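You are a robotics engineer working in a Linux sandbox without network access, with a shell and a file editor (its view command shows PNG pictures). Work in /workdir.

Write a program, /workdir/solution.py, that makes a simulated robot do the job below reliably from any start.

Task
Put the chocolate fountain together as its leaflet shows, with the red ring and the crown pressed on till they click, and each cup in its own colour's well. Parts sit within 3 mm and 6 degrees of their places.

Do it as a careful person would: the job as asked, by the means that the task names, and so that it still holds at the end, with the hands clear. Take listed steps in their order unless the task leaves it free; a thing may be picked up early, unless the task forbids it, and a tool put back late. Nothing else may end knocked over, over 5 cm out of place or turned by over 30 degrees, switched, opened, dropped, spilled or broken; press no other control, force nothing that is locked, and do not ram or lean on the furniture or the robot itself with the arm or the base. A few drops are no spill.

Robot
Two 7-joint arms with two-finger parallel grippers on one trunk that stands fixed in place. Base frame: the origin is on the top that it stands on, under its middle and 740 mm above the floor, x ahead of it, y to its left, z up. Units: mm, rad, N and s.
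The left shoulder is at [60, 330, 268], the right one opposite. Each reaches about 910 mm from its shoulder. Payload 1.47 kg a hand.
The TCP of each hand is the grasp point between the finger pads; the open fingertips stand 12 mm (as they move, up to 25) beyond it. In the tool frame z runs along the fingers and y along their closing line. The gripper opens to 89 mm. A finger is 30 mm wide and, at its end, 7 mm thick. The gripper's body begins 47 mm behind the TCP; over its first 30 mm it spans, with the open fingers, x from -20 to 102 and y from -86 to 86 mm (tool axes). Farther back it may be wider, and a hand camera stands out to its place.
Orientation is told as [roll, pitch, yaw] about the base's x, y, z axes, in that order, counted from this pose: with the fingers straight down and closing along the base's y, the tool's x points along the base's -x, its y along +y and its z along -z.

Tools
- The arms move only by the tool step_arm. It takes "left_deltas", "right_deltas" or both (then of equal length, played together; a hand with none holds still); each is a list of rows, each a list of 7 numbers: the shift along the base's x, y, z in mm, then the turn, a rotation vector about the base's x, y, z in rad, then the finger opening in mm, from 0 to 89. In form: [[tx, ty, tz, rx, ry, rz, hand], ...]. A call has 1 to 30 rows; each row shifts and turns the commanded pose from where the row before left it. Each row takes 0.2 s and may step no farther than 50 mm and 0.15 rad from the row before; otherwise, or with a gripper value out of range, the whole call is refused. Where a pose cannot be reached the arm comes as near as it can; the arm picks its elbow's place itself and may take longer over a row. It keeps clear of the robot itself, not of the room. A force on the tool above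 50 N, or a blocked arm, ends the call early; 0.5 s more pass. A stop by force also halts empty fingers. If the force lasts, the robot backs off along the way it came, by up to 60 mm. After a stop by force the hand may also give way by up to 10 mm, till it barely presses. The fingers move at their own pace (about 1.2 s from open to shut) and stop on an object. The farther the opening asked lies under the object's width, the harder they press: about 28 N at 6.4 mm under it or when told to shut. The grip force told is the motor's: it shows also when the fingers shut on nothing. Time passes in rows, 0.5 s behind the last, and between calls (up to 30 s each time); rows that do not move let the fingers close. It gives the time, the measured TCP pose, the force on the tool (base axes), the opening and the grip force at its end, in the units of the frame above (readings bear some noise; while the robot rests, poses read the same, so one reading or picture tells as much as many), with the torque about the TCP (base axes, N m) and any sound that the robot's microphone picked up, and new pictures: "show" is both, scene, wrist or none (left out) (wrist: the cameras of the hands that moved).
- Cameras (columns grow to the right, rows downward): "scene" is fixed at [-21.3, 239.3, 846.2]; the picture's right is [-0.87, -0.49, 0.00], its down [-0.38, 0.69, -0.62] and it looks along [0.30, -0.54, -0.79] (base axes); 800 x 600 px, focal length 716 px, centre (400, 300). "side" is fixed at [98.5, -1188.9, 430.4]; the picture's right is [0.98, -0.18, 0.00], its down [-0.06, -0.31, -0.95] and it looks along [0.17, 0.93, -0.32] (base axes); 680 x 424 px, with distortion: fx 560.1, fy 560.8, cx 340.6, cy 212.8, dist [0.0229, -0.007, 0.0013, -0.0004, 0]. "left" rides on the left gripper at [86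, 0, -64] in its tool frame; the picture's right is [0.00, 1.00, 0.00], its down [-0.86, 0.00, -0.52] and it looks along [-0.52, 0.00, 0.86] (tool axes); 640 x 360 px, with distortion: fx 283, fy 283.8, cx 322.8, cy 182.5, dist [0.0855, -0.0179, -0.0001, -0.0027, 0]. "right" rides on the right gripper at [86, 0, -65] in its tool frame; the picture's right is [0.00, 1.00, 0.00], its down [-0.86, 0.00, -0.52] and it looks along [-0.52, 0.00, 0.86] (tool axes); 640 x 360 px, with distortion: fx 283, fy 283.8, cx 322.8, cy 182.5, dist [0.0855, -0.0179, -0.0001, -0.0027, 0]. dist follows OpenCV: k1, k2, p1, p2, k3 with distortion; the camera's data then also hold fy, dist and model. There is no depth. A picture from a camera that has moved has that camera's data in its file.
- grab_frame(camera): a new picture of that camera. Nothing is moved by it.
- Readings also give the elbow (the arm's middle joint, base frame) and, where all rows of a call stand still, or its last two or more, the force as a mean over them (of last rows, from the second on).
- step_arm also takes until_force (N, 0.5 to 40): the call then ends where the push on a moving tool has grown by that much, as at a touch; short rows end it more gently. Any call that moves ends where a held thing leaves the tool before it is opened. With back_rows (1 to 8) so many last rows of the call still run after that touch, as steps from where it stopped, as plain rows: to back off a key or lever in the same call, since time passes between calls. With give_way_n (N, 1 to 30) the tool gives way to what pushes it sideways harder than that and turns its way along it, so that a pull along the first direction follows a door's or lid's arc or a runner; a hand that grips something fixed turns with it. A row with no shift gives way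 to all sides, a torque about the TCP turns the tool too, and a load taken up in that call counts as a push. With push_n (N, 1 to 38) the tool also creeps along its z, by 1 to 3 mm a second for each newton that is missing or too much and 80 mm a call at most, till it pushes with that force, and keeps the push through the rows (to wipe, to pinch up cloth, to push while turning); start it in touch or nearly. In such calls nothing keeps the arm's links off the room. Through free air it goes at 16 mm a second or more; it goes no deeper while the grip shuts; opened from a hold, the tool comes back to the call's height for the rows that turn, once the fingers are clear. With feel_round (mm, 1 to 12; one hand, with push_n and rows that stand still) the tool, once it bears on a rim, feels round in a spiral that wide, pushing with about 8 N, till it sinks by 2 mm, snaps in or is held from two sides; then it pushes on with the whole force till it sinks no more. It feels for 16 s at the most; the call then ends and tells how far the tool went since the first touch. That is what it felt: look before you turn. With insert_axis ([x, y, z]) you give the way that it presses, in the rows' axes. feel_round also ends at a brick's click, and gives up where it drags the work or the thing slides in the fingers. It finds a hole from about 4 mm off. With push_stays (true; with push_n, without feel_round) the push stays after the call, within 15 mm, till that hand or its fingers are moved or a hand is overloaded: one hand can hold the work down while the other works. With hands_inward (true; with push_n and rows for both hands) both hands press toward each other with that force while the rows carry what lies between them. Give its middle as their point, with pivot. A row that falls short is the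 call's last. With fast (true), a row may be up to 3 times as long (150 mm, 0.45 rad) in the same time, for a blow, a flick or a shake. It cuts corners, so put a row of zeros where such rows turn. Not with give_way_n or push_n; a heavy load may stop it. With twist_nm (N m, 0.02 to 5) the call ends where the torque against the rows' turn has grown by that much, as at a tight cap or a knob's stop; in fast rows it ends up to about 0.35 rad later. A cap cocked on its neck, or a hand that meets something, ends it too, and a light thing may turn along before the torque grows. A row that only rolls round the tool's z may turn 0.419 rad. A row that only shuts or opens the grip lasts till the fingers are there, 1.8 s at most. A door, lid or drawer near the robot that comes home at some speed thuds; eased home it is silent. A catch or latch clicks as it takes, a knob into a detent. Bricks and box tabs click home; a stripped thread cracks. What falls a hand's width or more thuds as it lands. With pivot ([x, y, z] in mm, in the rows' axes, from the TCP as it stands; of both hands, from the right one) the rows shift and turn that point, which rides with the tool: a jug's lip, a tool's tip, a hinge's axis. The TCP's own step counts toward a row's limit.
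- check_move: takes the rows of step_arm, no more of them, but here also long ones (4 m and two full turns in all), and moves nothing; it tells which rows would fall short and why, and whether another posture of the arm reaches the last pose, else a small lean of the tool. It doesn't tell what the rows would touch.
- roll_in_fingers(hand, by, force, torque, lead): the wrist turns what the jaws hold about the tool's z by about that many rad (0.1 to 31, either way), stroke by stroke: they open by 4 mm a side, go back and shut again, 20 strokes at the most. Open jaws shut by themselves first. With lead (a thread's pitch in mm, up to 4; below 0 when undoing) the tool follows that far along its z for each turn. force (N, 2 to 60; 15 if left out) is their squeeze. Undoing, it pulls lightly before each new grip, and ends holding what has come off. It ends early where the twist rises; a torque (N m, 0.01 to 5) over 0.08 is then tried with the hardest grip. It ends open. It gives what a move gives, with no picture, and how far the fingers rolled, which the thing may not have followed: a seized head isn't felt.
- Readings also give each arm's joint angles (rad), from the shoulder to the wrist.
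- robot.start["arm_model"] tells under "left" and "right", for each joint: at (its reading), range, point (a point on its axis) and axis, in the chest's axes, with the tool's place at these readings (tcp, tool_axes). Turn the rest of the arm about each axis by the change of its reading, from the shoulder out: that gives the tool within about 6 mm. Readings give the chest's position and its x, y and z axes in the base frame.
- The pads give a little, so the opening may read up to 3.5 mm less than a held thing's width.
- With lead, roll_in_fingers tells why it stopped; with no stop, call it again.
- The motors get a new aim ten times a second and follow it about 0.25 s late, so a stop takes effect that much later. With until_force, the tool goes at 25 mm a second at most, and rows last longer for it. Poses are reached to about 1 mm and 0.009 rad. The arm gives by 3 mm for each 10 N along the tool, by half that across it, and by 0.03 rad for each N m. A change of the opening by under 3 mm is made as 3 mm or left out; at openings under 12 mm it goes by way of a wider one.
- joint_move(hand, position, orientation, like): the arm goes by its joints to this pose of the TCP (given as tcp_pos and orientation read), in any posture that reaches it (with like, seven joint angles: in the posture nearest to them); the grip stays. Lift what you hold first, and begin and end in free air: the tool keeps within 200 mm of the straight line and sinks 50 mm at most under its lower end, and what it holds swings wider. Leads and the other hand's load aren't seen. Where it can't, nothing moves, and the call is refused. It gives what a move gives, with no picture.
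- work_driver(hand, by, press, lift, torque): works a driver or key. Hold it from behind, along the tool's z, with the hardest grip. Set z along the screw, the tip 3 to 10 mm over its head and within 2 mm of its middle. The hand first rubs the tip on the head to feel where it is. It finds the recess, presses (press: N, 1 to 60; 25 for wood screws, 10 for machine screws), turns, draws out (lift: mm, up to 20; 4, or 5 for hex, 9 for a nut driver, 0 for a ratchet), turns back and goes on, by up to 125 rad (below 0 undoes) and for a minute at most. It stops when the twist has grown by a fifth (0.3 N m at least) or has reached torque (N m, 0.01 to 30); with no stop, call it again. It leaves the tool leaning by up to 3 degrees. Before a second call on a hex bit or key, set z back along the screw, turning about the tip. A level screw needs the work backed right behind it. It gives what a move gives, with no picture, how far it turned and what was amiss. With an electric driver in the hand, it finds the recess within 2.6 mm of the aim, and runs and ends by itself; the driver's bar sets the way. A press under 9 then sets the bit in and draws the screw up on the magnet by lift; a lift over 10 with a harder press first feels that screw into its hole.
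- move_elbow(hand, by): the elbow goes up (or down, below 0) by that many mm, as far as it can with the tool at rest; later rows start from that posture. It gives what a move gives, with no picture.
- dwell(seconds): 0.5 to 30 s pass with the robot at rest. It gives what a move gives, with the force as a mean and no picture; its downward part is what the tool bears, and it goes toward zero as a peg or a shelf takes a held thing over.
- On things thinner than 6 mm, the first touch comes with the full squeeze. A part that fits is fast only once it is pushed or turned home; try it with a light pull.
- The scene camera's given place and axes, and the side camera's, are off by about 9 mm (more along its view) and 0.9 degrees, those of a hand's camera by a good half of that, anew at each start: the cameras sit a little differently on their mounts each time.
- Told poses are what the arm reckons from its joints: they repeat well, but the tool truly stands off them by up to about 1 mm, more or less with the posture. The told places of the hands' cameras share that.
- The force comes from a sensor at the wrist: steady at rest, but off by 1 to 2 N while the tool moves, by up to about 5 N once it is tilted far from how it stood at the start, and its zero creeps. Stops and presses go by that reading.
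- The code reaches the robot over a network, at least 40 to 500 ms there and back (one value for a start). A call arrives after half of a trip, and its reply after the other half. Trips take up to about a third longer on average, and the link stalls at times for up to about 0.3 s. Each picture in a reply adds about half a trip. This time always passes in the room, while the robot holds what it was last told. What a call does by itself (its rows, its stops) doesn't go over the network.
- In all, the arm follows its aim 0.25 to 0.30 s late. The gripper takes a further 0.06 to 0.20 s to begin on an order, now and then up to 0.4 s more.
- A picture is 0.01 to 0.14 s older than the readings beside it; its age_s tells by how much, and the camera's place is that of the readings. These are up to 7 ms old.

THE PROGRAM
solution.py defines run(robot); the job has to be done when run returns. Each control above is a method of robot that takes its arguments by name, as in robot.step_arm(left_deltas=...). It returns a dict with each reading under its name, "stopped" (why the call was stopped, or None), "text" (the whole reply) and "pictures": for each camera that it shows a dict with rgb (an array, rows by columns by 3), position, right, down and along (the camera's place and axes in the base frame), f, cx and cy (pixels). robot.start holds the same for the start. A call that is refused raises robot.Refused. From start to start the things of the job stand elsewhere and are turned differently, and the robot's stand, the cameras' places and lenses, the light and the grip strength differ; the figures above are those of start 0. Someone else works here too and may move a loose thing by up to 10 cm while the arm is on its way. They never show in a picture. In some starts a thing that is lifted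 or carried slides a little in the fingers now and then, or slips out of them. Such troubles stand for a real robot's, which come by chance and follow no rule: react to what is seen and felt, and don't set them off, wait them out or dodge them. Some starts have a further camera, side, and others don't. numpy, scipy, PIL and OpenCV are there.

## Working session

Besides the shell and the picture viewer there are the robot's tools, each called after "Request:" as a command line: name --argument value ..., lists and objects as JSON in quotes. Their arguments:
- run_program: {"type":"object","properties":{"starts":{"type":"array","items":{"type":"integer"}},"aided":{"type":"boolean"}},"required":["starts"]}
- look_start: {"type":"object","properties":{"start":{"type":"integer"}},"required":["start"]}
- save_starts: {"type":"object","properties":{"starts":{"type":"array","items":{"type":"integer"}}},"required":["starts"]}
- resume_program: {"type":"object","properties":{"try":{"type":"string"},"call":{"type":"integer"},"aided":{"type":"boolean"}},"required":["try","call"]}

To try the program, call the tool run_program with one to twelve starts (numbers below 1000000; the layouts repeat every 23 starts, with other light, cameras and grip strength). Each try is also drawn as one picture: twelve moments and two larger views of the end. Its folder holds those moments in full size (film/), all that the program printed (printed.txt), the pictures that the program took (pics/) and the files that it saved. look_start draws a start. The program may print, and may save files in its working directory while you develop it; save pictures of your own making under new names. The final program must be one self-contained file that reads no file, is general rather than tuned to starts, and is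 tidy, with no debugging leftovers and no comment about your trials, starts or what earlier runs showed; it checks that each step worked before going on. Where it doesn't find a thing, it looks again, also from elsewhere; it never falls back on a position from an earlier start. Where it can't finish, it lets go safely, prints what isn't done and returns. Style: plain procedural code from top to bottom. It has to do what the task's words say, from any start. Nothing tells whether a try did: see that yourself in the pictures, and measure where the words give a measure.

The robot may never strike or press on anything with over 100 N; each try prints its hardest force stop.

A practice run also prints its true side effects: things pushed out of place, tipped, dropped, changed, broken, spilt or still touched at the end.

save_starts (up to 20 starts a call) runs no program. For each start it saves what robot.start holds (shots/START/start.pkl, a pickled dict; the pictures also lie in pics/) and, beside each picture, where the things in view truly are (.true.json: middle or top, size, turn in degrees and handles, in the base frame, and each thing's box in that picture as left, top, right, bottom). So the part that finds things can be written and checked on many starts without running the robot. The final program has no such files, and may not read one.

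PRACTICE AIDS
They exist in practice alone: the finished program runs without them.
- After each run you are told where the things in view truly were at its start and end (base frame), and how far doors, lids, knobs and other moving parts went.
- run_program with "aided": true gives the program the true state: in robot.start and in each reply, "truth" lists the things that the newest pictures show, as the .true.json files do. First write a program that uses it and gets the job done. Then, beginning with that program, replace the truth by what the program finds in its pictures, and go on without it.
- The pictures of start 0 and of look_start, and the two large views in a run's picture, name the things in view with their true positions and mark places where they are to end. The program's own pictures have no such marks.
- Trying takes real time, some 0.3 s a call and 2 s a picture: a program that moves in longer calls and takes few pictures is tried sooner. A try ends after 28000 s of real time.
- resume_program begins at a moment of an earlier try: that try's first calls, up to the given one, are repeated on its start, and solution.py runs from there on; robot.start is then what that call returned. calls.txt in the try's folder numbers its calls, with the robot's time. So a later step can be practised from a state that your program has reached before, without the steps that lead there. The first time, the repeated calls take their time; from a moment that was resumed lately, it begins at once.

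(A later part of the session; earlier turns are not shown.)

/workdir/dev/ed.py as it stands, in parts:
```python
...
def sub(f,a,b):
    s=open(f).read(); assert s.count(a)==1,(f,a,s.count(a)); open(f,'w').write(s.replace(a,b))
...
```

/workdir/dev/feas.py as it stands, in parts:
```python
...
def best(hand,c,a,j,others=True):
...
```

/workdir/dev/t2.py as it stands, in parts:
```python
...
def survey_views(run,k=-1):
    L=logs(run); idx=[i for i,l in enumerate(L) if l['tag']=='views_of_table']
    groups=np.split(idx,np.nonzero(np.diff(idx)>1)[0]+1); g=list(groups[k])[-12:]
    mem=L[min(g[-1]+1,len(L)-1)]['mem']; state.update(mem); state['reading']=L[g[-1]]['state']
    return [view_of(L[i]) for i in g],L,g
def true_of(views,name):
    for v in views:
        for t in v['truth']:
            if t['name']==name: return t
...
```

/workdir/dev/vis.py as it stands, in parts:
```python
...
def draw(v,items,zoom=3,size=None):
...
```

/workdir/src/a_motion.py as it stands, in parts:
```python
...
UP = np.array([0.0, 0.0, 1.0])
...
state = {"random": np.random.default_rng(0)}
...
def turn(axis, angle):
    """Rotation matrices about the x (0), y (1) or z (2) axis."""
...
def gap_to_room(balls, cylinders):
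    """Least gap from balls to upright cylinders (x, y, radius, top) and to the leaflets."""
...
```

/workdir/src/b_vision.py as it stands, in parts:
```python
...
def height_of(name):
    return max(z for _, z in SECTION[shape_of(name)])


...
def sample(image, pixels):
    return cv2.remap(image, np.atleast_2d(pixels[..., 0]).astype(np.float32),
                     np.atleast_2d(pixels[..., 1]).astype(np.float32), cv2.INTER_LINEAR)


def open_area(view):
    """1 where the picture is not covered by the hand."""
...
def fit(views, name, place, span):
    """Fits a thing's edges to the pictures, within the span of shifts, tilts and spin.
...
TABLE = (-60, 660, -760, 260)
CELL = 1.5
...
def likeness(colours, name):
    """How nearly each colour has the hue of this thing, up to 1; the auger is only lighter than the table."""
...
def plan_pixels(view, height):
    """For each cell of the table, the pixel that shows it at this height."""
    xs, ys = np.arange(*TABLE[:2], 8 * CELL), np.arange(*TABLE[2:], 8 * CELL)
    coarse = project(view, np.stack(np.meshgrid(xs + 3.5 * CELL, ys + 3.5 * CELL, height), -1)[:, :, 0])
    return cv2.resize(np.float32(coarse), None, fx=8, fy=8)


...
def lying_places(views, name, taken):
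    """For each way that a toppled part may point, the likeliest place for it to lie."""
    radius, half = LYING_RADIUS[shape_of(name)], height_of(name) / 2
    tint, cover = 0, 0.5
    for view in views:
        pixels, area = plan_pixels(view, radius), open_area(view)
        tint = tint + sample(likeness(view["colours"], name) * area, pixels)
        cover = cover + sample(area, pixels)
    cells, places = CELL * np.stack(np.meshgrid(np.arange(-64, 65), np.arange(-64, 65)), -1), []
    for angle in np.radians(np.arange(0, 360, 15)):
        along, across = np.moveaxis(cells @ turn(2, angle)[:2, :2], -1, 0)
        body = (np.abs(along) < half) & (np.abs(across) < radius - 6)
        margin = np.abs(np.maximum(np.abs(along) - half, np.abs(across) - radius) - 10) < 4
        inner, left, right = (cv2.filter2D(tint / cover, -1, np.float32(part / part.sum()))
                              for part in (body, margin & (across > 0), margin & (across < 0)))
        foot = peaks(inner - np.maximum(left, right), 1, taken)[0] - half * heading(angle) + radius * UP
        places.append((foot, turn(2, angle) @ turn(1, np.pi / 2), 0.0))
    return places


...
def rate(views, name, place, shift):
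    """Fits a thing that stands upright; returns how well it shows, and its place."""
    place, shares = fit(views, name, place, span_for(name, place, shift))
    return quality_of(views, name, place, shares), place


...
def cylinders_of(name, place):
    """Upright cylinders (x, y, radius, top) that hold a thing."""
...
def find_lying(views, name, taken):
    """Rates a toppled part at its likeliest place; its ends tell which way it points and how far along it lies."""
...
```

```bash
cd /workdir && sed -n 351,700p src/c_job.py; cat src/d_exp.py; cat dev/devlog.py
```

```text
    note("   carried", arrived, path is not None, plan[3], trace, state["reading"]["stopped"]); trace.clear()  # DEV
    if arrived and settle_at(robot, *tool_for(station[0] + station[2] * UP, yaw)):
        return yaw
    shun(yaw)
    return None


def go_down_to(robot, name, place, yaw):
    """Lowers the open hand round a part, looking on the way; returns the part's place, or None if it has gone."""
    views = []
    for height in (20, 0):
        views.append(look(robot))
        quality, found = rate(views[-1:], name, place, 8)
        note("   seen", quality, found[0] - place[0])  # DEV
        if quality < least_quality(name, place) - 0.1:
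            return None
        note_sightings(views[-1:], name, found, 2)
        calibrate()
        found = rate(views, name, place, 8)[1]
        place, yaw = found, found[1] @ place[1].T @ yaw
        settle_at(robot, *tool_for(place[0] + (held_place()[0][2] - place[0][2]) * UP, yaw))
        if not move_to(robot, *tool_for(place[0] + height * UP, yaw), step=4, until_force=6):
            note("   blocked", held_place()[0])  # DEV
            shun(yaw)
            return None
    if settle_at(robot, *tool_for(place[0], yaw)):
        return place
    note("   short", held_place()[0])  # DEV
    shun(yaw)
    return None


def grasp(robot, name, place):
    """Takes hold of a part; tells whether it is in the fingers."""
    plan = plan_lying_grasp(name, place) if is_lying(place) else plan_grasp(name, place[0])
    if plan is None:
        state["loose"].pop(name, None)
        return False
    (posture, yaw), (point, _, hover, opening, _) = plan, table_station(name, place[0])
    set_opening(robot, opening)
    if not (travel(robot, posture, obstacles()) and settle_at(robot, *tool_for(point + hover * UP, yaw))):
        note("   not reached", state["reading"]["stopped"])  # DEV
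        shun(yaw)
        return False
    state["loose"].pop(name, None)
    place = go_down_to(robot, name, place, yaw)
    if place is not None:
        set_opening(robot, width_of(name) - 9)
        if holding(name):
            turned = place[1].T @ yaw
            state["hold"] = (*state["hold"][:2], place[2] - np.arctan2(turned[1, 0], turned[0, 0]))
            see_held(look(robot), name, [[3, 2, 0, 0, 0, 0.3]])
            return True
        note("   no grip", state["reading"]["right_gripper_width"])  # DEV
        set_opening(robot, opening)
    rise(robot, point[2] + hover - held_place()[0][2])
    return False


# ---------------------------------------------------------------- fitting a part

CLICKING = ("ring", "crown")


def force():
    return np.array(state["reading"]["right_force"], float) - state["free force"]


def note_free_force():
    state["free force"] = np.array(state["reading"]["right_force"], float)


def clicked():
    return "snap" in state["heard"]


def lower(robot, point, yaw):
    """Lowers the held part's foot to the point, or till it touches something; tells whether it touched."""
    height = held_place()[0][2] - point[2]
    for over in np.linspace(height, 0, int(abs(height) / 30) + 2)[1:]:
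        if not move_to(robot, *tool_for(point + over * UP, yaw), step=2, until_force=5):
            return True
    return False


def press(robot, limit, depth, keep_place=0.0):
    """Presses down in small steps and gives way sideways, till a click, the force limit or the depth; eases off."""
    start = tool_pose()[0]
    for _ in range(int(0.7 * limit + depth)):
        back = start - tool_pose()[0]
        if clicked() or force()[2] > limit or back[2] > depth:
            break
        aside = np.clip(0.1 * force()[:2] + keep_place * back[:2], -1, 1)
        play(robot, rows_for(np.r_[aside, -1.2], np.zeros(3), state["opening"], 2))
        trace.append(force().round().astype(int).tolist())  # DEV
    note("   pressed", tool_pose()[0] - start, state["heard"], len(trace), trace[-4:]); trace.clear()  # DEV
    for _ in range(3):
        if force()[2] > 3:
            play(robot, rows_for(0.3 * force()[2] * UP, np.zeros(3), state["opening"], 2))


def feel_for_hole(robot):
    rows = [[0, 0, 0, 0, 0, 0, float(state["opening"])]] * 5
    play(robot, rows, push_n=10, feel_round=4, insert_axis=[0, 0, -1])
    note("   felt", held_place()[0])  # DEV


def work_home(robot, name, seat, low, yaw):
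    """Lowers the held part onto its seat, and feels for the way where it catches; tells whether it got there."""
    aim = seat + (low if low > 0 else -5) * UP
    twists = [0.22, 0.22, -0.66, -0.22] if name == "auger" else []
    for remedy in twists + ["press", "press", "feel"] + twists + ["press", None]:
        touched = lower(robot, aim, yaw)
        over = held_place()[0][2] - seat[2] - low
        note("   lowered", touched, held_place()[0] - seat, state["heard"])  # DEV
        if not holding(name):
            return False
        if not touched:
            return over < 5
        if over < 3 or clicked():
            if low == 0:
                press(robot, 25 if name in CLICKING else 7, 3)
            return True
        if remedy == "press":
            press(robot, 10, 3)
            aim[:2] = held_place()[0][:2]
        elif remedy == "feel":
            feel_for_hole(robot)
            aim[:2] = held_place()[0][:2]
        elif remedy:
            rise(robot, 3)
            yaw = turn(2, remedy) @ yaw
            move_to(robot, *tool_for(held_place()[0], yaw))
    return False


def centre_on_pin(robot):
    """Turns the seated auger to both ends of its play on the hex pin, and leaves it halfway between them."""
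    rise(robot, 1)
    pivot, ends = (held_place()[0] - tool_pose()[0]).tolist(), []
    for way in (1, -1):
        play(robot, [[0, 0, 0, 0, 0, 0.016 * way, float(state["opening"])]] * 30, twist_nm=0.06, pivot=pivot)
        ends.append(tool_pose()[1])
    back = Rotation.from_matrix(ends[0] @ ends[1].T).as_rotvec()[2] / 2
    note("   play", np.degrees(2 * back))  # DEV
    play(robot, rows_for(np.zeros(3), back * UP, state["opening"], 2), pivot=pivot)


def press_till_click(robot, name):
    """Presses on a seated part's upper rim with the ends of the fingers, each time from another side, till it clicks."""
    (inner, _), (outer, top) = SECTION[name][:2]
    for _ in range(4):
        if clicked():
            break
        point = state["base"][0] + (SEAT[name] + top) * UP
        opening = max(inner + outer - 7, 36)
        state["hold"] = tip_reach(opening) * UP, FINGERS_DOWN, 0.0
        rise(robot, point[2] + 30 - held_place()[0][2])
        set_opening(robot, opening)
        postures_over, yaws, _, costs = plan_station(point, 0, 30, opening, obstacles("base"))
        if not len(costs):
            break
        best = np.argmin(costs + 3 * joint_distance(postures_over, joints()))
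        shun(yaws[best])
        if joint_distance(postures_over[best], joints()) > 0.5 and not travel(robot, postures_over[best], obstacles()):
            continue
        settle_at(robot, *tool_for(point + 30 * UP, yaws[best]))
        see_fountain(look(robot))
        point[:2] = state["base"][0][:2]
        settle_at(robot, *tool_for(point + 14 * UP, yaws[best]))
        note_free_force()
        lower(robot, point - 3 * UP, yaws[best])
        press(robot, 42, held_place()[0][2] - point[2] + 6, keep_place=0.6)


def insert(robot, name):
    """Takes the held part to its seat; tells whether it got there. If not, the hand is clear of the fountain."""
    yaw = carry(robot, name, seat_station(name))
    if yaw is None:
        return False
    for nearer in (50, 60) if name in CUPS else (28, 30):
        view = look(robot)
        if not (holding(name) and see_held(view, name, SLIDES) and see_fountain(behind_load(view, name))):
            break
        seat, low, high, _, _ = seat_station(name)
        settle_at(robot, *tool_for(seat + (high - nearer) * UP, yaw))
    else:
        note_free_force()
        state["heard"] = ""
        if work_home(robot, name, seat, low, yaw):
            return True
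    seat, _, high, _, _ = seat_station(name)
    rise(robot, seat[2] + high - held_place()[0][2])
    shun(yaw)
    return False


def let_go(robot, name):
    """Opens the fingers and lifts them clear of the part."""
    set_opening(robot, width_of(name) + 8)
    rise(robot, max(height_of(name) - GRASP[shape_of(name)][1] + 30, 80))


def put_down(robot, name):
    """Stands the held part on a free spot of the table; failing that, sets it down where it is."""
    point = free_spot(name, held_place()[0])
    for _ in range(3):
        yaw = carry(robot, name, table_station(name, point)) if holding(name) else None
        if yaw is not None and holding(name):
            for height in (40, 15):
                see_held(look(robot), name, SLIDES)
                settle_at(robot, *tool_for(point + height * UP, yaw))
            lower(robot, point - 10 * UP, yaw)
            note("   put down", held_place()[0])  # DEV
            let_go(robot, name)
            return
    if holding(name):
        move_to(robot, tool_pose()[0] * [1, 1, 0] + 30 * UP, step=4, until_force=5)
        let_go(robot, name)


def fit_part(robot, name):
    """Takes one part and puts it on its seat; tells whether it is seen there. A toppled part is only stood up."""
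    place = state["loose"][name]
    if not grasp(robot, name, place):
        return False
    state["shunned"] = np.zeros(len(YAWS))
    if is_lying(place):
        rise(robot, 100)
    if is_lying(place) or not any(holding(name) and insert(robot, name) for _ in range(2)):
        put_down(robot, name)
        return False
    if name == "auger":
        centre_on_pin(robot)
    let_go(robot, name)
    return is_seated([look(robot)], name)


# ---------------------------------------------------------------- the job

WELL_ROOM = 155


def distances_from_column(origin, spin):
    wells = origin[..., None, :] + WELL_RADIUS * heading(np.asarray(spin)[..., None] + WELL_ANGLES)
    return wells, np.linalg.norm((wells - SHOULDER["right"])[..., :2], axis=-1)


def roomier_stand():
    """A small shift and turn of the base that leaves the hand room between the wells and the arm's column."""
    origin, _, spin = state["base"]
    shifts = np.arange(-44, 45, 2)
    x, y, turned = (a.ravel() for a in np.meshgrid(shifts, shifts, np.linspace(-0.44, 0.44, 23)))
    middles = origin + np.stack([x, y, 0 * x], 1)
    wells, distances = distances_from_column(middles, spin + turned)
    bulk_moved = np.linalg.norm(middles - origin + 27 * (heading(spin + turned) - heading(spin)), axis=1)
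    cost = (np.maximum(WELL_ROOM - distances, 0) ** 2).sum(1) + np.hypot(x, y) + 40 * np.abs(turned)
    cost += 1e6 * (np.maximum(np.hypot(x, y), bulk_moved) > 44)
    for cx, cy, radius, _ in obstacles("base"):
        gap = np.minimum(np.hypot(middles[:, 0] - cx, middles[:, 1] - cy) - 66,
                         np.hypot(wells[..., 0] - cx, wells[..., 1] - cy).min(1) - 24) - radius
        cost += 0.5 * np.maximum(35 - gap, 0) ** 2 + 1e6 * (gap < 8)
    best, staying = np.argmin(cost), np.argmin(np.hypot(x, y) + np.abs(turned))
    note("stand", distances[staying], distances[best], x[best], y[best], turned[best])  # DEV
    return (middles[best], turned[best]) if cost[best] < cost[staying] - 60 else None


def make_room(robot):
    """Slides the base a little by its boss, with half its weight taken, if its wells are too near the arm."""
    for _ in range(3):
        stand = roomier_stand()
        if stand is None:
            return
        if grasp(robot, "base", state["base"]):
            break
        survey(robot)
        study_base(robot)
    else:
        return
    note_free_force()
    axes = tool_pose()[1]
    play(robot, rows_for(2.4 * UP, np.zeros(3), state["opening"], 2))
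    play(robot, rows_for(stand[0] - held_place()[0] * [1, 1, 0], stand[1] * UP, state["opening"], 2), until_force=15)
    note("   slid", force(), state["reading"]["stopped"])  # DEV
    play(robot, rows_for(np.clip([0.15, 0.15, 0.3] * force(), -4, 4), np.zeros(3), state["opening"], 2))
    set_opening(robot, 50)
    turned = Rotation.from_matrix(tool_pose()[1] @ axes.T).as_rotvec()[2]
    state["base"] = upright(held_place()[0] * [1, 1, 0], state["base"][2] + turned)
    state["surveys"] += 1
    study_base(robot)


def cups_in_turn():
    """The cups, those first whose wells leave the hand least room."""
    distances = distances_from_column(state["base"][0], state["base"][2])[1] - [0, 20, 0]
    return sorted(CUPS, key=lambda cup: np.interp(state["wells"][cup], WELL_ANGLES, distances))


def do_step(robot, name):
    """Fits one part, and looks for it anew whenever it is not where it should be; tells whether it is home."""
    state["shunned"], state["heard"] = np.zeros(len(YAWS)), ""
    for _ in range(9):
        if name in state["loose"]:
            seated = fit_part(robot, name)
        else:
            survey(robot)
            views = study_base(robot)
            seated = name not in state["loose"] and is_seated(views, name)
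        if seated:
            state["fitted"].append(name)
            if name in CLICKING:
                press_till_click(robot, name)
                rise(robot, 60)
                if not clicked():
                    print(f"Not done: the {name} was not heard to click")
            return True
    return False


def assemble(robot):
    park_left_arm(robot)
    if not (survey(robot) or survey(robot)):
        return
    study_base(robot)
    make_room(robot)
    if not all(do_step(robot, name) for name in STACK):
        return
    for cup in cups_in_turn():
        do_step(robot, cup)


def run(robot):
    state.update(reading=robot.start, opening=89, heard="", leaflets=[(430, -150, 800)], mount=np.zeros(6),
                 sightings=[], surveys=0, base=None, wells={}, loose={}, fitted=[], shunned=np.zeros(len(YAWS)))
    try:  # DEV
        (experiment if START >= 1000 else assemble)(robot)  # DEV
    finally:  # DEV
        dump()  # DEV
    # FINAL assemble(robot)
    rise_clear(robot)
    if not_fitted():
        print("Not done:", ", ".join(not_fitted()))


import os
START = int(os.getcwd().split('start')[-1]) if 'start' in os.getcwd() else 0


def experiment(robot):
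    park_left_arm(robot); survey(robot); study_base(robot)
    names = ["tower", "auger", CUPS[START % 3]]
    for name in names:
        for attempt in range(3):
            if name not in state["loose"]: survey(robot)
            if name in state["loose"] and grasp(robot, name, state["loose"][name]): break
        else: continue
        point = free_spot(name, held_place()[0])
        yaw = carry(robot, name, table_station(name, point))
        if yaw is None: put_down(robot, name); continue
        cup = name in CUPS
        for sign in ((-1 if state["hold"][1][2, 0] * -1 < 0 else 1,) if cup else (1, -1)):
            tilted = yaw @ turn(1, sign * (np.pi / 2 if cup else 0.75))
            if cup and tool_for(point, tilted)[1][2, 2] > 0: tilted = yaw @ turn(1, -sign * np.pi / 2)
            flat = tilted[:, 2] * [1, 1, 0] / np.linalg.norm(tilted[:2, 2])
            foot = point - 0.4 * height_of(name) * flat + (LYING_RADIUS[shape_of(name)] * (1.5 if cup else 0.7) + 3) * UP
            tcp, axes = tool_for(foot, tilted)
            q, ok = follow(joints()[None], tcp[None], axes[None])
            if ok[0] and arm_clearance(q, 50, obstacles(name))[0] > 0 and hand_clearance(tcp, axes, 50, obstacles(name)) > 0: break
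        else:
            note("cannot topple", name); put_down(robot, name); continue
        move_to(robot, tcp + 70 * UP, axes); move_to(robot, tcp, axes, step=5, until_force=8)
        set_opening(robot, width_of(name) + 20); rise(robot, 150)
        state["loose"][name] = (foot * [1, 1, 0] + 25 * UP, turn(2, np.arctan2(flat[1], flat[0])) @ turn(1, np.pi / 2), 0)
        note("toppled", name, foot, flat)
    survey(robot)
    for name in names:
        for attempt in range(2):
            state["shunned"] = np.zeros(len(YAWS))
            if name in state["loose"] and is_lying(state["loose"][name]):
                note("lying", name, state["loose"][name][0], state["loose"][name][1][:, 2] * 100)
                fit_part(robot, name)
import pickle, numpy as np, sys, copy
LOG=[]; trace=[]; LINES=[]
def _state():
    f=sys._getframe(1)
    while 'state' not in f.f_globals: f=f.f_back
    return f.f_globals['state']
def fmt(x):
    if isinstance(x,(float,np.floating)): return '%.2f'%x
    if isinstance(x,np.ndarray): return '['+' '.join('%.1f'%v for v in x.ravel())+']'
    if isinstance(x,tuple): return '('+' '.join(map(fmt,x))+')'
    return str(x)
def note(*a):
    s=_state(); line='%3d %4.0f '%(len(LOG)-1,s['reading']['clock'])+' '.join(map(fmt,a)); LINES.append(line)
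    if s.get('loud'): print(line)
    else: open('notes.txt','a').write(line+'\n')
def mount():
    s=_state(); return (s['mount']*[1,1,1,500,500,500],s.get('residual'))
def record(r):
    s=_state(); p=dict(r['pictures']['right']); p.update(tag=sys._getframe(2).f_code.co_name,state={k:v for k,v in r.items() if k not in('pictures',)},truth=r.get('truth'),
        mem=copy.deepcopy({k:v for k,v in s.items() if k in('mount','base','wells','loose','fitted','hold','leaflets','table colour')}))
    import cv2; p['png']=cv2.imencode('.jpg',p.pop('rgb'),[cv2.IMWRITE_JPEG_QUALITY,98])[1]
    LOG.append(p)
def dump():
    import resource,time
    note('end rss',resource.getrusage(0).ru_maxrss//1024,'cpu',time.process_time())
    pickle.dump(LOG,open('log.pkl','wb'))
```

```bash
cd /workdir && ls runs | tail -30; for d in runs/023_start100[345]; do echo == $d; cut -c1-260 $d/notes.txt | tail -32; done
```

```text
021_start51
021_start52
021_start53
021_start54
021_start55
021_start56
021_start57
022_start1000
022_start1001
022_start1002
022_start58
022_start59
022_start63
022_start64
022_start65
022_start67
022_start68
022_start69
023_start1003
023_start1004
023_start1005
023_start70
023_start71
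023_start72
023_start73
023_start74
023_start76
023_start77
023_start79
023_start88
== runs/023_start1003
 11   49 survey 12 0.93 [329.7 -133.3 0.0] 3.10 (534.66 -280.45 220) ([6.5 -2.5 5.0 0.2 2.1 1.9] 0.29)
 11   49        ri 516,150 0.97/0.36 ye 377,-315 0.96/0.40 me 433,48 0.96/0.64 sm 461,-87 0.94/0.71 te 98,-145 0.94/0.39 cr 469,-189 0.91/0.78 pi 477,-407 0.90/0.39 la 260,-379 0.89/0.63 au 369,-447 0.80/0.36 bo 185,85 0.79/0.20 to 458,-274 0.78/0.28
 14   94 study 3 [330.3 -133.0 0.0] 3.10 ([6.1 -2.6 5.1 -0.0 2.5 2.0] 0.27)
 14   94 tower lean 0 10.00
 15  103    seen 0.79 [-0.0 0.6 0.0]
 16  111    seen 0.77 [0.2 0.3 0.0]
 17  118    held 0.64 [-0.1 0.9 -0.0] -0.00 40.40
 17  127    carried True True 56.84 [(0.03, 1, 51), (0.04, 1, 65), (0.01, 1, 64), (0.05, 1, 51), (0.08, 1, 100)] None
 17  140 toppled tower [437.1 -532.8 21.2] [-0.9 -0.5 0.0]
 17  140 auger lean 0 10.00
 18  146    seen 0.72 [0.5 -0.1 0.0]
 19  152    seen 0.61 [-0.6 0.4 0.0]
 20  157    held 0.57 [-0.2 0.5 -0.0] 0.00 24.40
 20  165    carried True True 64.40 [(0.02, 0, 50), (0.02, 1, 50), (0.04, 1, 50), (0.05, 0, 50), (0.07, 1, 118)] None
 20  176 toppled auger [337.7 -415.6 12.1] [0.9 -0.5 0.0]
 20  176 yellow cup lean 0.70 10.00
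 21  184    seen 0.99 [0.2 0.4 0.0]
 22  192    seen 0.98 [-0.4 -0.1 0.0]
 23  197    held 0.90 [-0.1 -0.1 0.0] 0.00 36.80
 23  208    carried True True 18.88 [(0.1, 0, 50), (0.23, 1, 49), (0.4, 1, 50), (0.61, 0, 50), (0.13, 0, 100)] None
 23  208 cannot topple yellow cup
 23  218    carried True True 15.37 [(0.04, 0, 50), (0.09, 1, 50), (0.15, 1, 50), (0.07, 1, 50), (0.09, 1, 101)] None
 24  221    held 0.87 [-0.3 0.2 0.0] 0.00 36.80
 25  225    held 0.84 [-0.0 -0.0 0.0] 0.00 36.80
 25  231    put down [390.0 -290.1 0.5]
 37  281 survey 12 0.93 [329.9 -133.3 0.0] 3.09 (534.66 -280.45 220) ([6.3 -2.2 5.0 0.5 2.3 2.0] 0.26)
 37  281        ri 517,151 0.97/0.36 ye 390,-290 0.96/0.38 te 98,-144 0.95/0.38 sm 461,-87 0.95/0.73 me 434,48 0.95/0.64 cr 469,-189 0.92/0.79 la 260,-378 0.90/0.66 pi 478,-406 0.87/0.38 bo 185,85 0.79/0.33
 37  281 end rss 230 cpu 87.86
== runs/023_start1004
 16  133    seen 0.82 [0.3 0.1 0.0]
 17  142    held 0.71 [0.1 -0.4 0.0] -0.00 40.20
 17  154    carried True True 67.65 [(0.04, 1, 50), (0.08, 0, 50), (0.13, 0, 50), (0.17, 0, 50), (0.21, 1, 100)] None
 17  169 toppled tower [338.9 -378.6 21.2] [0.9 0.3 0.0]
 17  169 auger lean 0 10.00
 18  180    seen 0.76 [0.2 0.5 0.0]
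 19  191    seen 0.66 [-0.5 -0.3 0.0]
 20  199    held 0.56 [0.2 -0.6 -0.0] -0.00 25.50
 20  210    carried True True 84.50 [(0.02, 1, 79), (0.05, 0, 80), (0.07, 1, 79), (0.1, 1, 50), (0.16, 1, 118)] None
 20  226 toppled auger [406.7 -454.1 12.1] [-0.3 -0.9 0.0]
 20  226 teal cup lean 0.70 10.00
 21  234    seen 0.97 [-0.7 0.1 0.0]
 22  243    seen 0.97 [0.3 -0.1 0.0]
 23  257    held 0.92 [-0.3 -0.7 0.0] -0.00 37.40
 23  269    carried True True 15.09 [(0.03, 1, 51), (0.07, 1, 50), (0.1, 1, 50), (0.12, 1, 50), (0.11, 1, 100)] None
 23  272 cannot topple teal cup
 23  283    carried True True 15.09 [(0.0, 0, 50), (0.01, 0, 50), (0.01, 1, 50), (0.02, 1, 50), (0.01, 0, 100)] None
 24  284    held 0.91 [0.0 0.2 -0.0] -0.00 37.40
 25  290    held 0.91 [-0.0 0.1 0.0] -0.00 37.40
 25  297    put down [360.7 -239.5 0.0]
 37  362 survey 12 0.93 [240.6 -37.6 0.0] 4.73 (531.39 -168.82 220) ([-1.5 6.8 5.7 1.8 1.2 0.7] 0.22)
 37  362        ye 378,-108 0.97/0.37 ri 317,145 0.97/0.37 me 458,116 0.95/0.63 sm 444,-21 0.93/0.70 te 361,-239 0.92/0.39 cr 449,-168 0.89/0.82 pi 196,-358 0.88/0.51 la 210,-252 0.85/0.62 bo 188,118 0.79/0.26 to 387,-329 0.58/0.23
 37  362 lying tower [386.5 -329.5 31.8] [95.0 30.3 -7.6]
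 37  362 tower lying lean -1.20 7.60
 38  404    seen 0.50 [0.5 -0.4 -4.9]
 39  415    seen 0.66 [-0.0 -0.1 0.0]
 40  422    held 0.56 [0.0 0.6 -0.0] -0.00 40.20
 40  435    carried True False 28.10 [] None
 41  438    held 0.53 [0.0 -0.5 0.0] -0.00 39.90
 42  444    held 0.58 [-0.0 -0.5 0.0] -0.00 39.90
 42  449    put down [390.0 -359.7 -0.2]
 42  453 end rss 222 cpu 92.88
== runs/023_start1005
 11   66 survey 12 0.93 [300.7 -265.1 0.0] 3.09 (535.05 -380.70 220) ([0.8 6.2 4.0 -2.1 1.2 5.9] 0.19)
 11   66        ri 324,-10 0.98/0.37 pi 342,-469 0.97/0.39 me 456,-213 0.97/0.59 te 308,-552 0.97/0.39 ye 452,-387 0.96/0.39 sm 550,-101 0.95/0.69 cr 443,-311 0.93/0.81 la 184,-443 0.88/0.59 bo 138,-73 0.87/0.48 to 435,-540 0.86/0.32 au 498,-470 0.73/0.35
 14  118 study 3 [300.8 -264.8 0.0] 3.09 ([0.6 6.0 4.0 -2.3 1.3 5.9] 0.20)
 14  118 tower lean 0 10.00
 15  130    seen 0.84 [0.2 -0.4 0.0]
 16  139    seen 0.86 [0.4 0.5 0.0]
 17  148    held 0.79 [-0.5 1.2 0.0] -0.00 40.30
 17  162    carried True True 48.84 [(0.06, 1, 49), (0.11, 1, 51), (0.15, 2, 49), (0.17, 1, 51), (0.19, 1, 100)] None
 17  177 toppled tower [162.8 -552.9 21.2] [0.5 -0.9 0.0]
 17  177 auger lean 0 10.00
 18  185    seen 0.68 [0.3 -0.1 0.0]
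 19  197    seen 0.64 [-0.6 0.1 0.0]
 20  207    held 0.59 [-0.3 0.7 -0.0] -0.00 24.40
 20  218    carried True True 56.79 [(0.01, 1, 50), (0.01, 1, 51), (0.01, 1, 50), (0.0, 1, 49), (0.01, 1, 118)] None
 20  233 toppled auger [390.0 -648.8 12.1] [0.0 1.0 0.0]
 20  233 pink cup lean 0.70 10.00
 21  244    seen 0.99 [-0.2 0.6 0.0]
 22  255    seen 0.97 [-0.1 -0.0 0.0]
 23  268    held 0.88 [-0.1 -0.6 -0.0] -0.00 37.70
 23  271    carried False True 30.40 [] stopped in row 6 (right hand): the held thing left the tool; the commanded pose is now the measured one
 35  340 survey 12 0.94 [300.9 -265.1 0.0] 3.09 (535.05 -380.70 220) ([0.6 6.2 4.0 -2.0 1.4 5.8] 0.21)
 35  340        ri 324,-10 0.98/0.37 ye 452,-387 0.96/0.39 te 308,-552 0.96/0.39 pi 342,-467 0.96/0.39 me 456,-214 0.96/0.60 sm 550,-101 0.95/0.74 cr 443,-311 0.93/0.81 la 185,-443 0.88/0.55 bo 139,-73 0.86/0.48
 35  340 end rss 229 cpu 89.87
```

```bash
cd /workdir && cat dev/n.py dev/ed.py; ls dev; cat dev/t9.py; du -sh runs; df -h . | tail -1
```

```text
import sys,re,glob
for d in sorted(glob.glob('/workdir/runs/'+sys.argv[1]+'*')):
    out=[]; cur=''; ns=0
    for l in open(d+'/notes.txt'):
        w=re.sub(r'[\[\]]',' ',l).split()
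        if len(w)<3 or not w[0].lstrip('-').isdigit(): continue
        k=w[2]; f=lambda i: float(w[i]); t=' '.join(w[2:]).replace('; the commanded pose is now the measured one','').replace(' (right hand)','')
        if 'lean' in w[3:6]:
            n=w[2]; 
            if n==cur or f(-1)<1.5 or 'lying' in w: out.append(f'\n  {w[0]} '+t)
            cur=n; low=0; continue
        if l[8:17]==' '*9 or k in('study','stand','slid'): continue
        if k=='survey':
            ns+=1
            if ns>1: out.append(f'survey{w[3]}')
            continue
        if k=='seen' and f(3)>=0.5: continue
        if k=='held' and f(3)>=0.5 and max(abs(f(4)),abs(f(5)))<2.6 and abs(f(6))<(4.6 if cur in('pink','teal','yellow') else 2.6) and abs(f(7))<0.09: continue
        if k=='fountain' and f(3)>=0.6 and max(abs(f(4)),abs(f(5)))<1.6: continue
        if k=='seated' and f(3)>=0.5 and abs(f(6))<3.5: continue
        if k=='carried':
            if w[3:5]==['True','True']: continue
            t=re.sub(r'\(\d.*\d\)','',t)
        if k=='lowered':
            low+=1
            if low<=(4 if cur=='auger' else 2): continue
        if k=='pressed': continue
        if k=='play' and 12<f(3)<26: continue
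        if k=='end': t='end %ss'%w[1]
        if k in('landed','refused'): t=t[:14]
        out.append(f'{w[0]}:{cur[:3]} '+t[:90])
    L=open(d+'/notes.txt').read()
    print(d.split('/')[-1],'snaps',len(re.findall(r'pressed .*snap',L)),' | '.join(out)[:int(sys.argv[2]) if len(sys.argv)>2 else 1300])
V='/workdir/src/b_vision.py'; J='/workdir/src/c_job.py'; M='/workdir/src/a_motion.py'
def sub(f,a,b):
    s=open(f).read(); assert s.count(a)==1,(f,a,s.count(a)); open(f,'w').write(s.replace(a,b))
def between(f,a,b,new):
    s=open(f).read(); assert s.count(a)==1,(a,s.count(a)); i=s.index(a); j=s.index(b,i) if b else len(s); open(f,'w').write(s[:i]+new+s[j:])
__pycache__
armmodel.py
aug.py
aug2.py
body.py
build.py
cal100.pkl
cal100b.pkl
cal100c.pkl
common.py
cover.py
cupfit.py
cupfit2.py
cupgap.py
devlog.py
ed.py
explib.py
feas.py
fitself.py
fount2.py
held.py
held2.py
kin.py
meas.py
meas2.py
meas3.py
mech1.py
mech2.py
mech3.py
n.py
n.sh
old_survey_solution.py
ov.py
p.sh
plan.py
rect.py
src_v1
src_v2a
t1.py
t2.py
t3.py
t4.py
t5.py
t6.py
t7.py
t8.py
t9.py
track.py
vis.py
x.py
from t2 import *
for run in ('022_start1000','022_start1001','022_start1002'):
    views,L,g=survey_views(run); n=sys.argv[1]; t=true_of(views,'fountain '+n)
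    taken=cylinders_of('base',state['base'])+[(60,-330,60,0)]+[c for m,p in state['loose'].items() if m!=n for c in cylinders_of(m,p)]
    t0=time.process_time(); q,p=find_lying(views,n,taken)
    print(n,t['centre'],t['yaw']+90,t['tilt'],'found %.2f'%q,(p[0]+height_of(n)/2*p[1][:,2]).round(),np.degrees(np.arctan2(p[1][1,2],p[1][0,2])).round(),np.degrees(np.arccos(p[1][2,2])).round(),'cpu %.0f'%(time.process_time()-t0))
2.0G	runs
/dev/vda        252G  3.7G   78G   5% /
```

```bash
cd /workdir && cat dev/t2.py; ls runs/023_start1003 runs/023_start1003/film; tail -5 runs/023_start1003/printed.txt | cut -c1-1500
```

```text
from vis import *
import time
def survey_views(run,k=-1):
    L=logs(run); idx=[i for i,l in enumerate(L) if l['tag']=='views_of_table']
    groups=np.split(idx,np.nonzero(np.diff(idx)>1)[0]+1); g=list(groups[k])[-12:]
    mem=L[min(g[-1]+1,len(L)-1)]['mem']; state.update(mem); state['reading']=L[g[-1]]['state']
    return [view_of(L[i]) for i in g],L,g
def true_of(views,name):
    for v in views:
        for t in v['truth']:
            if t['name']==name: return t
if __name__=='__main__':
  ims=[]
  for run in ('022_start1000','022_start1001','022_start1002'):
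    views,L,g=survey_views(run); t=true_of(views,'fountain auger'); print(t)
    taken=cylinders_of('base',state['base'])+[(60,-330,60,0)]+[c for n,p in state['loose'].items() for c in cylinders_of(n,p)]
    t0=time.process_time(); P=lying_places(views,'auger',taken); R=[(*rate(views,'auger',p,8),p) for p in P]; print('cpu',time.process_time()-t0)
    R.sort(key=lambda r:-r[0])
    for q,p,p0 in R[:4]: print('  %.2f'%q,(p[0]+61*p[1][:,2]).round(),np.degrees(np.arctan2(p[1][1,2],p[1][0,2])).round(),(p0[0]+61*p0[1][:,2]).round())
    p=R[0][1]; sh=fit(views,'auger',p,[0,1,1,0,0,0.2])[1]; print(sh.round(2))
    for k in np.argsort(-sh)[:2]: ims.append(draw(views[k],[('auger',p)],size=400))
  cv2.imwrite('/tmp/a.png',cv2.cvtColor(np.vstack([np.hstack(ims[0::2]),np.hstack(ims[1::2])]),cv2.COLOR_RGB2BGR))
runs/023_start1003:
calls.txt
film
film.png
log.pkl
notes.txt
pics
printed.txt
solution.py

runs/023_start1003/film:
00_0s.png
01_16s.png
02_33s.png
03_44s.png
04_94s.png
05_113s.png
06_136s.png
07_161s.png
08_191s.png
09_212s.png
10_249s.png
11_281s.png
Not done: bowl, ring, auger, tower, large tier, medium tier, small tier, crown, pink cup, yellow cup, teal cup
```

```bash
cd /workdir/dev && cat vis.py; cat > t10.py <<'E'
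from t2 import *
run=sys.argv[1]; n=sys.argv[2]
views,L,g=survey_views(run); t=true_of(views,'fountain '+n); print(t)
taken=cylinders_of('base',state['base'])+[(60,-330,60,0)]+[c for m,p in state['loose'].items() if m!=n for c in cylinders_of(m,p)]
P=lying_places(views,n,taken); R=[(*rate(views,n,p,8),p) for p in P]; R.sort(key=lambda r:-r[0])
for q,p,p0 in R[:6]: print('  %.2f'%q,(p[0]+61*p[1][:,2]).round(),np.degrees(np.arctan2(p[1][1,2],p[1][0,2])).round(),(p0[0]+61*p0[1][:,2]).round())
q,p=find_lying(views,n,taken)
print('found %.2f'%q,(p[0]+height_of(n)/2*p[1][:,2]).round(),np.degrees(np.arctan2(p[1][1,2],p[1][0,2])).round())
c=np.array(t['centre'],float); a=np.radians(t['yaw']+90); best=[]
for s in (0,np.pi):
    ax=turn(2,a+s)@turn(1,np.pi/2); p2=(c*[1,1,0]+13*UP-61*ax[:,2],ax,0.0); best.append(rate(views,n,p2,6)); print('true start %.2f'%best[-1][0])
p=max(best,key=first)[1]
sh=fit(views,n,p,[0,1,1,0,0,0.2])[1]; print(sh.round(2))
ims=[draw(views[k],[(n,p)],size=400) for k in np.argsort(-sh)[:3]]
cv2.imwrite('/tmp/a.png',cv2.cvtColor(np.hstack(ims),cv2.COLOR_RGB2BGR))
E
python3 t10.py 023_start1003 auger
```

```text
import sys; sys.path[:0]=['/workdir/dev','/workdir/src']
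from common import *
import b_vision as V
from b_vision import *
def view_of(l):
    s=l['state']; A=Rotation.from_euler('xyz',s['right_orientation']).as_matrix()@FINGERS_DOWN
    v=make_view(l,np.array(s['right_tcp_pos'],float),A,s['right_gripper_width']); v['rgb']=l['rgb']; v['tag']=l.get('tag'); v['truth']=l.get('truth'); v['tcp']=np.array(s['right_tcp_pos'],float); v['tool']=A
    return v
def logs(run):
    L=pickle.load(open(glob.glob(f'/workdir/runs/{run}/log.pkl')[0],'rb'))
    for l in L:
        if 'png' in l: l['rgb']=cv2.imdecode(l['png'],1)
    return L
def draw(v,items,zoom=3,size=None):
    im=cv2.resize(v['rgb'],None,fx=zoom,fy=zoom,interpolation=cv2.INTER_CUBIC); allp=[]
    m=cv2.resize(open_area(v),None,fx=zoom,fy=zoom)<0.5; im[m]=im[m]//2+np.uint8([0,0,60])
    for name,place in items:
        px=expected_edges(v,name,place)[0]; allp.append(px)
        for p in px: cv2.circle(im,tuple(np.int32((p+0.5)*zoom)),1,(0,255,0),-1)
    if size:
        p=np.vstack(allp)
        if len(p)==0: return np.zeros((size,size,3),np.uint8)
        c=((p.max(0)+p.min(0))/2+.5)*zoom; h=int((p.max(0)-p.min(0)).max()*zoom*0.6)+10
        im=cv2.resize(cv2.getRectSubPix(im,(2*h,2*h),tuple(map(float,c))),(size,size),interpolation=cv2.INTER_AREA)
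    return im
def flat(x,y,z=0,spin=0): return (np.array([x,y,z],float),np.eye(3),spin)
SURVEYS=sorted(os.path.basename(p) for p in glob.glob('/workdir/runs/01[89]_start*'))
NAMES={'fountain base':'base','fountain bowl':'bowl','fountain auger':'auger','fountain tower':'tower','large fountain tier':'large tier','medium fountain tier':'medium tier','small fountain tier':'small tier','topping cup':'cup','sealing ring':'ring','fountain crown':'crown','fountain leaflet':'leaflet'}
def truths(L):
    out=[]
    for l in L:
        for t in l['truth'] or []:
            if t['name'] in NAMES and not any(o[0]==NAMES[t['name']] and np.allclose(o[3],t['centre'][:2]) for o in out):
                c=np.array(t['centre'][:2],float); spin=np.radians(t['yaw']-90)
                out.append((NAMES[t['name']],c-28*heading(spin)[:2] if 'base' in t['name'] else c,spin,c))
    return out
state.update(fitted=[],mount=np.zeros(6),surveys=0,sightings=[],wells=dict(zip(CUPS,WELL_ANGLES)))
{'name': 'fountain auger', 'centre': [422.0, -397.0, 13.0], 'size': [26.0, 27.0, 122.0], 'yaw': 56.0, 'tilt': 91, 'foot_top_z': [-5.0, 30.0]}
  0.17 [ 592. -184.   13.] -16.0 [ 592. -184.   13.]
  0.16 [ 586. -188.   13.] 147.0 [ 586. -186.   13.]
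  0.15 [ 594. -180.   13.] 168.0 [ 592. -184.   13.]
  0.14 [589. -85.  13.] 13.0 [591. -88.  13.]
  0.14 [581. -91.  13.] -151.0 [584. -88.  13.]
  0.13 [584. -88.  13.] 29.0 [584. -88.  13.]
found 0.18 [ 611. -189.   13.] -17.0
true start 0.44
true start 0.57
[0.3  0.02 0.2  0.49 0.53 0.   0.   0.   0.   0.59 0.49 0.55]
```

View /tmp/a.png

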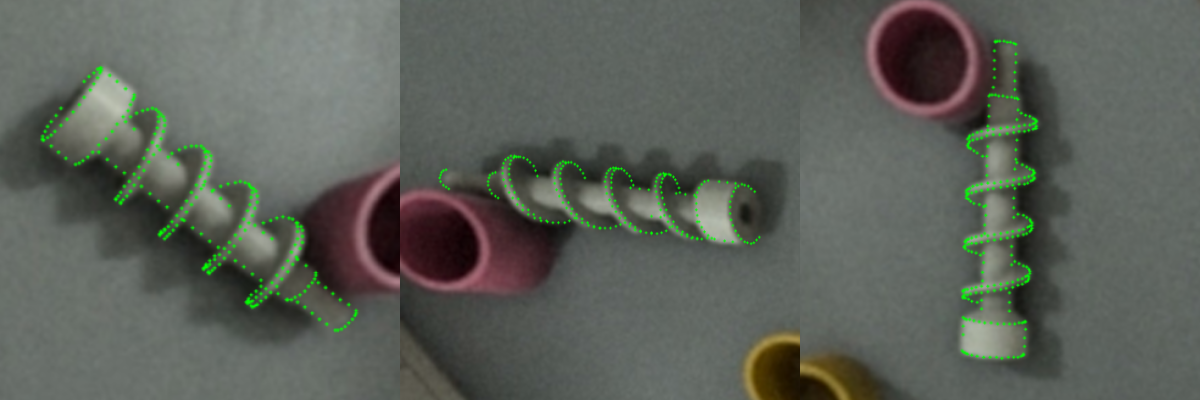

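```bash
cd /workdir/dev && cp -r ../src src_v3 && python3 - <<'E'
from ed import *
sub(V,'''    cells, places = CELL * np.stack''','''    foot_x, foot_y, half_width = state["leaflets"][0]
    ys, xs = CELL * np.indices(tint.shape) + np.reshape(TABLE[2::-2], (2, 1, 1))
    tint = tint * ((xs < foot_x) | (np.abs(ys - foot_y) > half_width + 100))
    cells, places = CELL * np.stack''')
E
python3 t10.py 023_start1003 auger; python3 t9.py auger
```

```text
{'name': 'fountain auger', 'centre': [422.0, -397.0, 13.0], 'size': [26.0, 27.0, 122.0], 'yaw': 56.0, 'tilt': 91, 'foot_top_z': [-5.0, 30.0]}
  0.13 [113.  66.  13.] 45.0 [112.  66.  13.]
  0.12 [ 267. -319.   13.] 120.0 [ 266. -319.   13.]
  0.12 [ 321. -376.   13.] 150.0 [ 320. -378.   13.]
  0.11 [ -59. -406.   13.] 90.0 [ -60. -404.   13.]
  0.11 [ 321. -376.   13.] -31.0 [ 320. -378.   13.]
  0.10 [ 320. -392.   13.] -46.0 [ 318. -392.   13.]
found 0.16 [ 339. -387.   13.] 150.0
true start 0.44
true start 0.57
[0.3  0.02 0.2  0.49 0.53 0.   0.   0.   0.   0.59 0.49 0.55]
auger [330.0, -520.0, 12.0] -15.0 91 found 0.55 [ 331. -522.   13.] -15.0 90.0 cpu 20
auger [264.0, -599.0, 13.0] -14.0 90 found 0.55 [ 266. -600.   13.] -13.0 90.0 cpu 23
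auger [451.0, -595.0, 13.0] 115.0 91 found 0.76 [ 453. -594.   13.] -67.0 90.0 cpu 20
```

```bash
cd /workdir/dev && cat > t11.py <<'E'
from t2 import *
ims=[]
for run in ('023_start1003','022_start1000','022_start1001','022_start1002'):
    views,L,g=survey_views(run); row=[]
    for mode in range(2):
        tint,cover=0,0.5
        for v in views:
            px,area=plan_pixels(v,13),open_area(v)
            if mode==0: m=likeness(v['colours'],'auger')
            else:
                grey=v['colours'].mean(2); m=np.tanh(cv2.GaussianBlur(np.abs(grey-cv2.GaussianBlur(grey,(0,0),3)),(0,0),1.5)/0.1)
            tint=tint+sample(np.float32(m*area),px); cover=cover+sample(area,px)
        im=cv2.cvtColor(np.uint8(np.clip((tint/cover+0.1)*230,0,255)),cv2.COLOR_GRAY2BGR)
        c=true_of(views,'fountain auger')['centre']; cv2.circle(im,(int((c[0]-TABLE[0])/CELL),int((c[1]-TABLE[2])/CELL)),55,(0,0,255),1)
        row.append(cv2.resize(im,None,fx=.7,fy=.7))
    ims.append(np.vstack(row))
cv2.imwrite('/tmp/a.png',np.hstack(ims))
E
python3 t11.py
```

```text
(no output)
```

View /tmp/a.png

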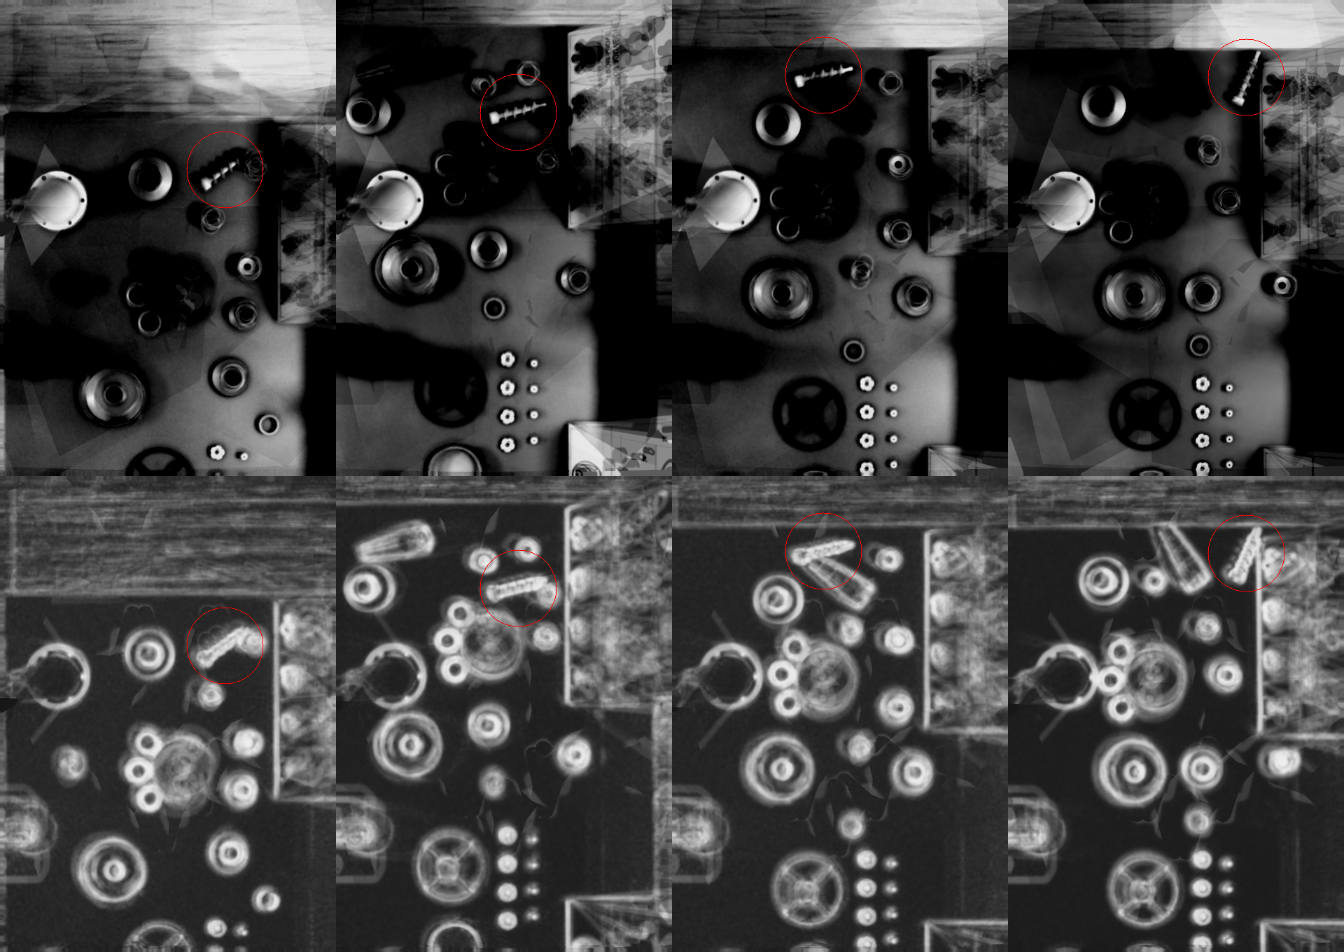

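```bash
cd /workdir/dev && python3 - <<'E'
from ed import *
sub(V,'''    foot_x, foot_y, half_width = state["leaflets"][0]
    ys, xs = CELL * np.indices(tint.shape) + np.reshape(TABLE[2::-2], (2, 1, 1))
    tint = tint * ((xs < foot_x) | (np.abs(ys - foot_y) > half_width + 100))
''','''    xs, ys = np.meshgrid(TABLE[0] + CELL * np.arange(tint.shape[1]), TABLE[2] + CELL * np.arange(tint.shape[0]))
    tint = tint * (gap_to_room(np.dstack([xs, ys, 0 * xs, 0 * xs])[:, :, None], taken) > 0)
''')
E
python3 t10.py 023_start1003 auger; python3 t9.py auger; python3 t9.py tower
```

```text
{'name': 'fountain auger', 'centre': [422.0, -397.0, 13.0], 'size': [26.0, 27.0, 122.0], 'yaw': 56.0, 'tilt': 91, 'foot_top_z': [-5.0, 30.0]}
  0.28 [ 397. -376.   13.] 137.0 [ 394. -373.   13.]
  0.18 [ 396. -373.   13.] -41.0 [ 394. -373.   13.]
  0.11 [ -59. -406.   13.] 90.0 [ -60. -404.   13.]
  0.10 [ 416. -334.   13.] 44.0 [ 417. -332.   13.]
  0.10 [ 427. -342.   13.] 28.0 [ 426. -343.   13.]
  0.09 [ -59. -404.   13.] -92.0 [ -60. -403.   13.]
found 0.57 [ 422. -399.   13.] -36.0
true start 0.44
true start 0.57
[0.3  0.02 0.2  0.49 0.53 0.   0.   0.   0.   0.59 0.49 0.55]
auger [330.0, -520.0, 12.0] -15.0 91 found 0.54 [ 331. -522.   13.] -15.0 90.0 cpu 20
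auger [264.0, -599.0, 13.0] -14.0 90 found 0.55 [ 266. -600.   13.] -13.0 90.0 cpu 24
auger [451.0, -595.0, 13.0] 115.0 91 found 0.76 [ 453. -594.   13.] -67.0 90.0 cpu 20
tower [73.0, -608.0, 25.0] 163.0 96 found 0.60 [  72. -610.   24.] 167.0 94.0 cpu 18
tower [295.0, -538.0, 24.0] 216.0 96 found 0.57 [ 298. -538.   26.] -146.0 94.0 cpu 20
tower [311.0, -588.0, 24.0] 40.0 96 found 0.71 [ 312. -587.   26.] -121.0 94.0 cpu 18
```

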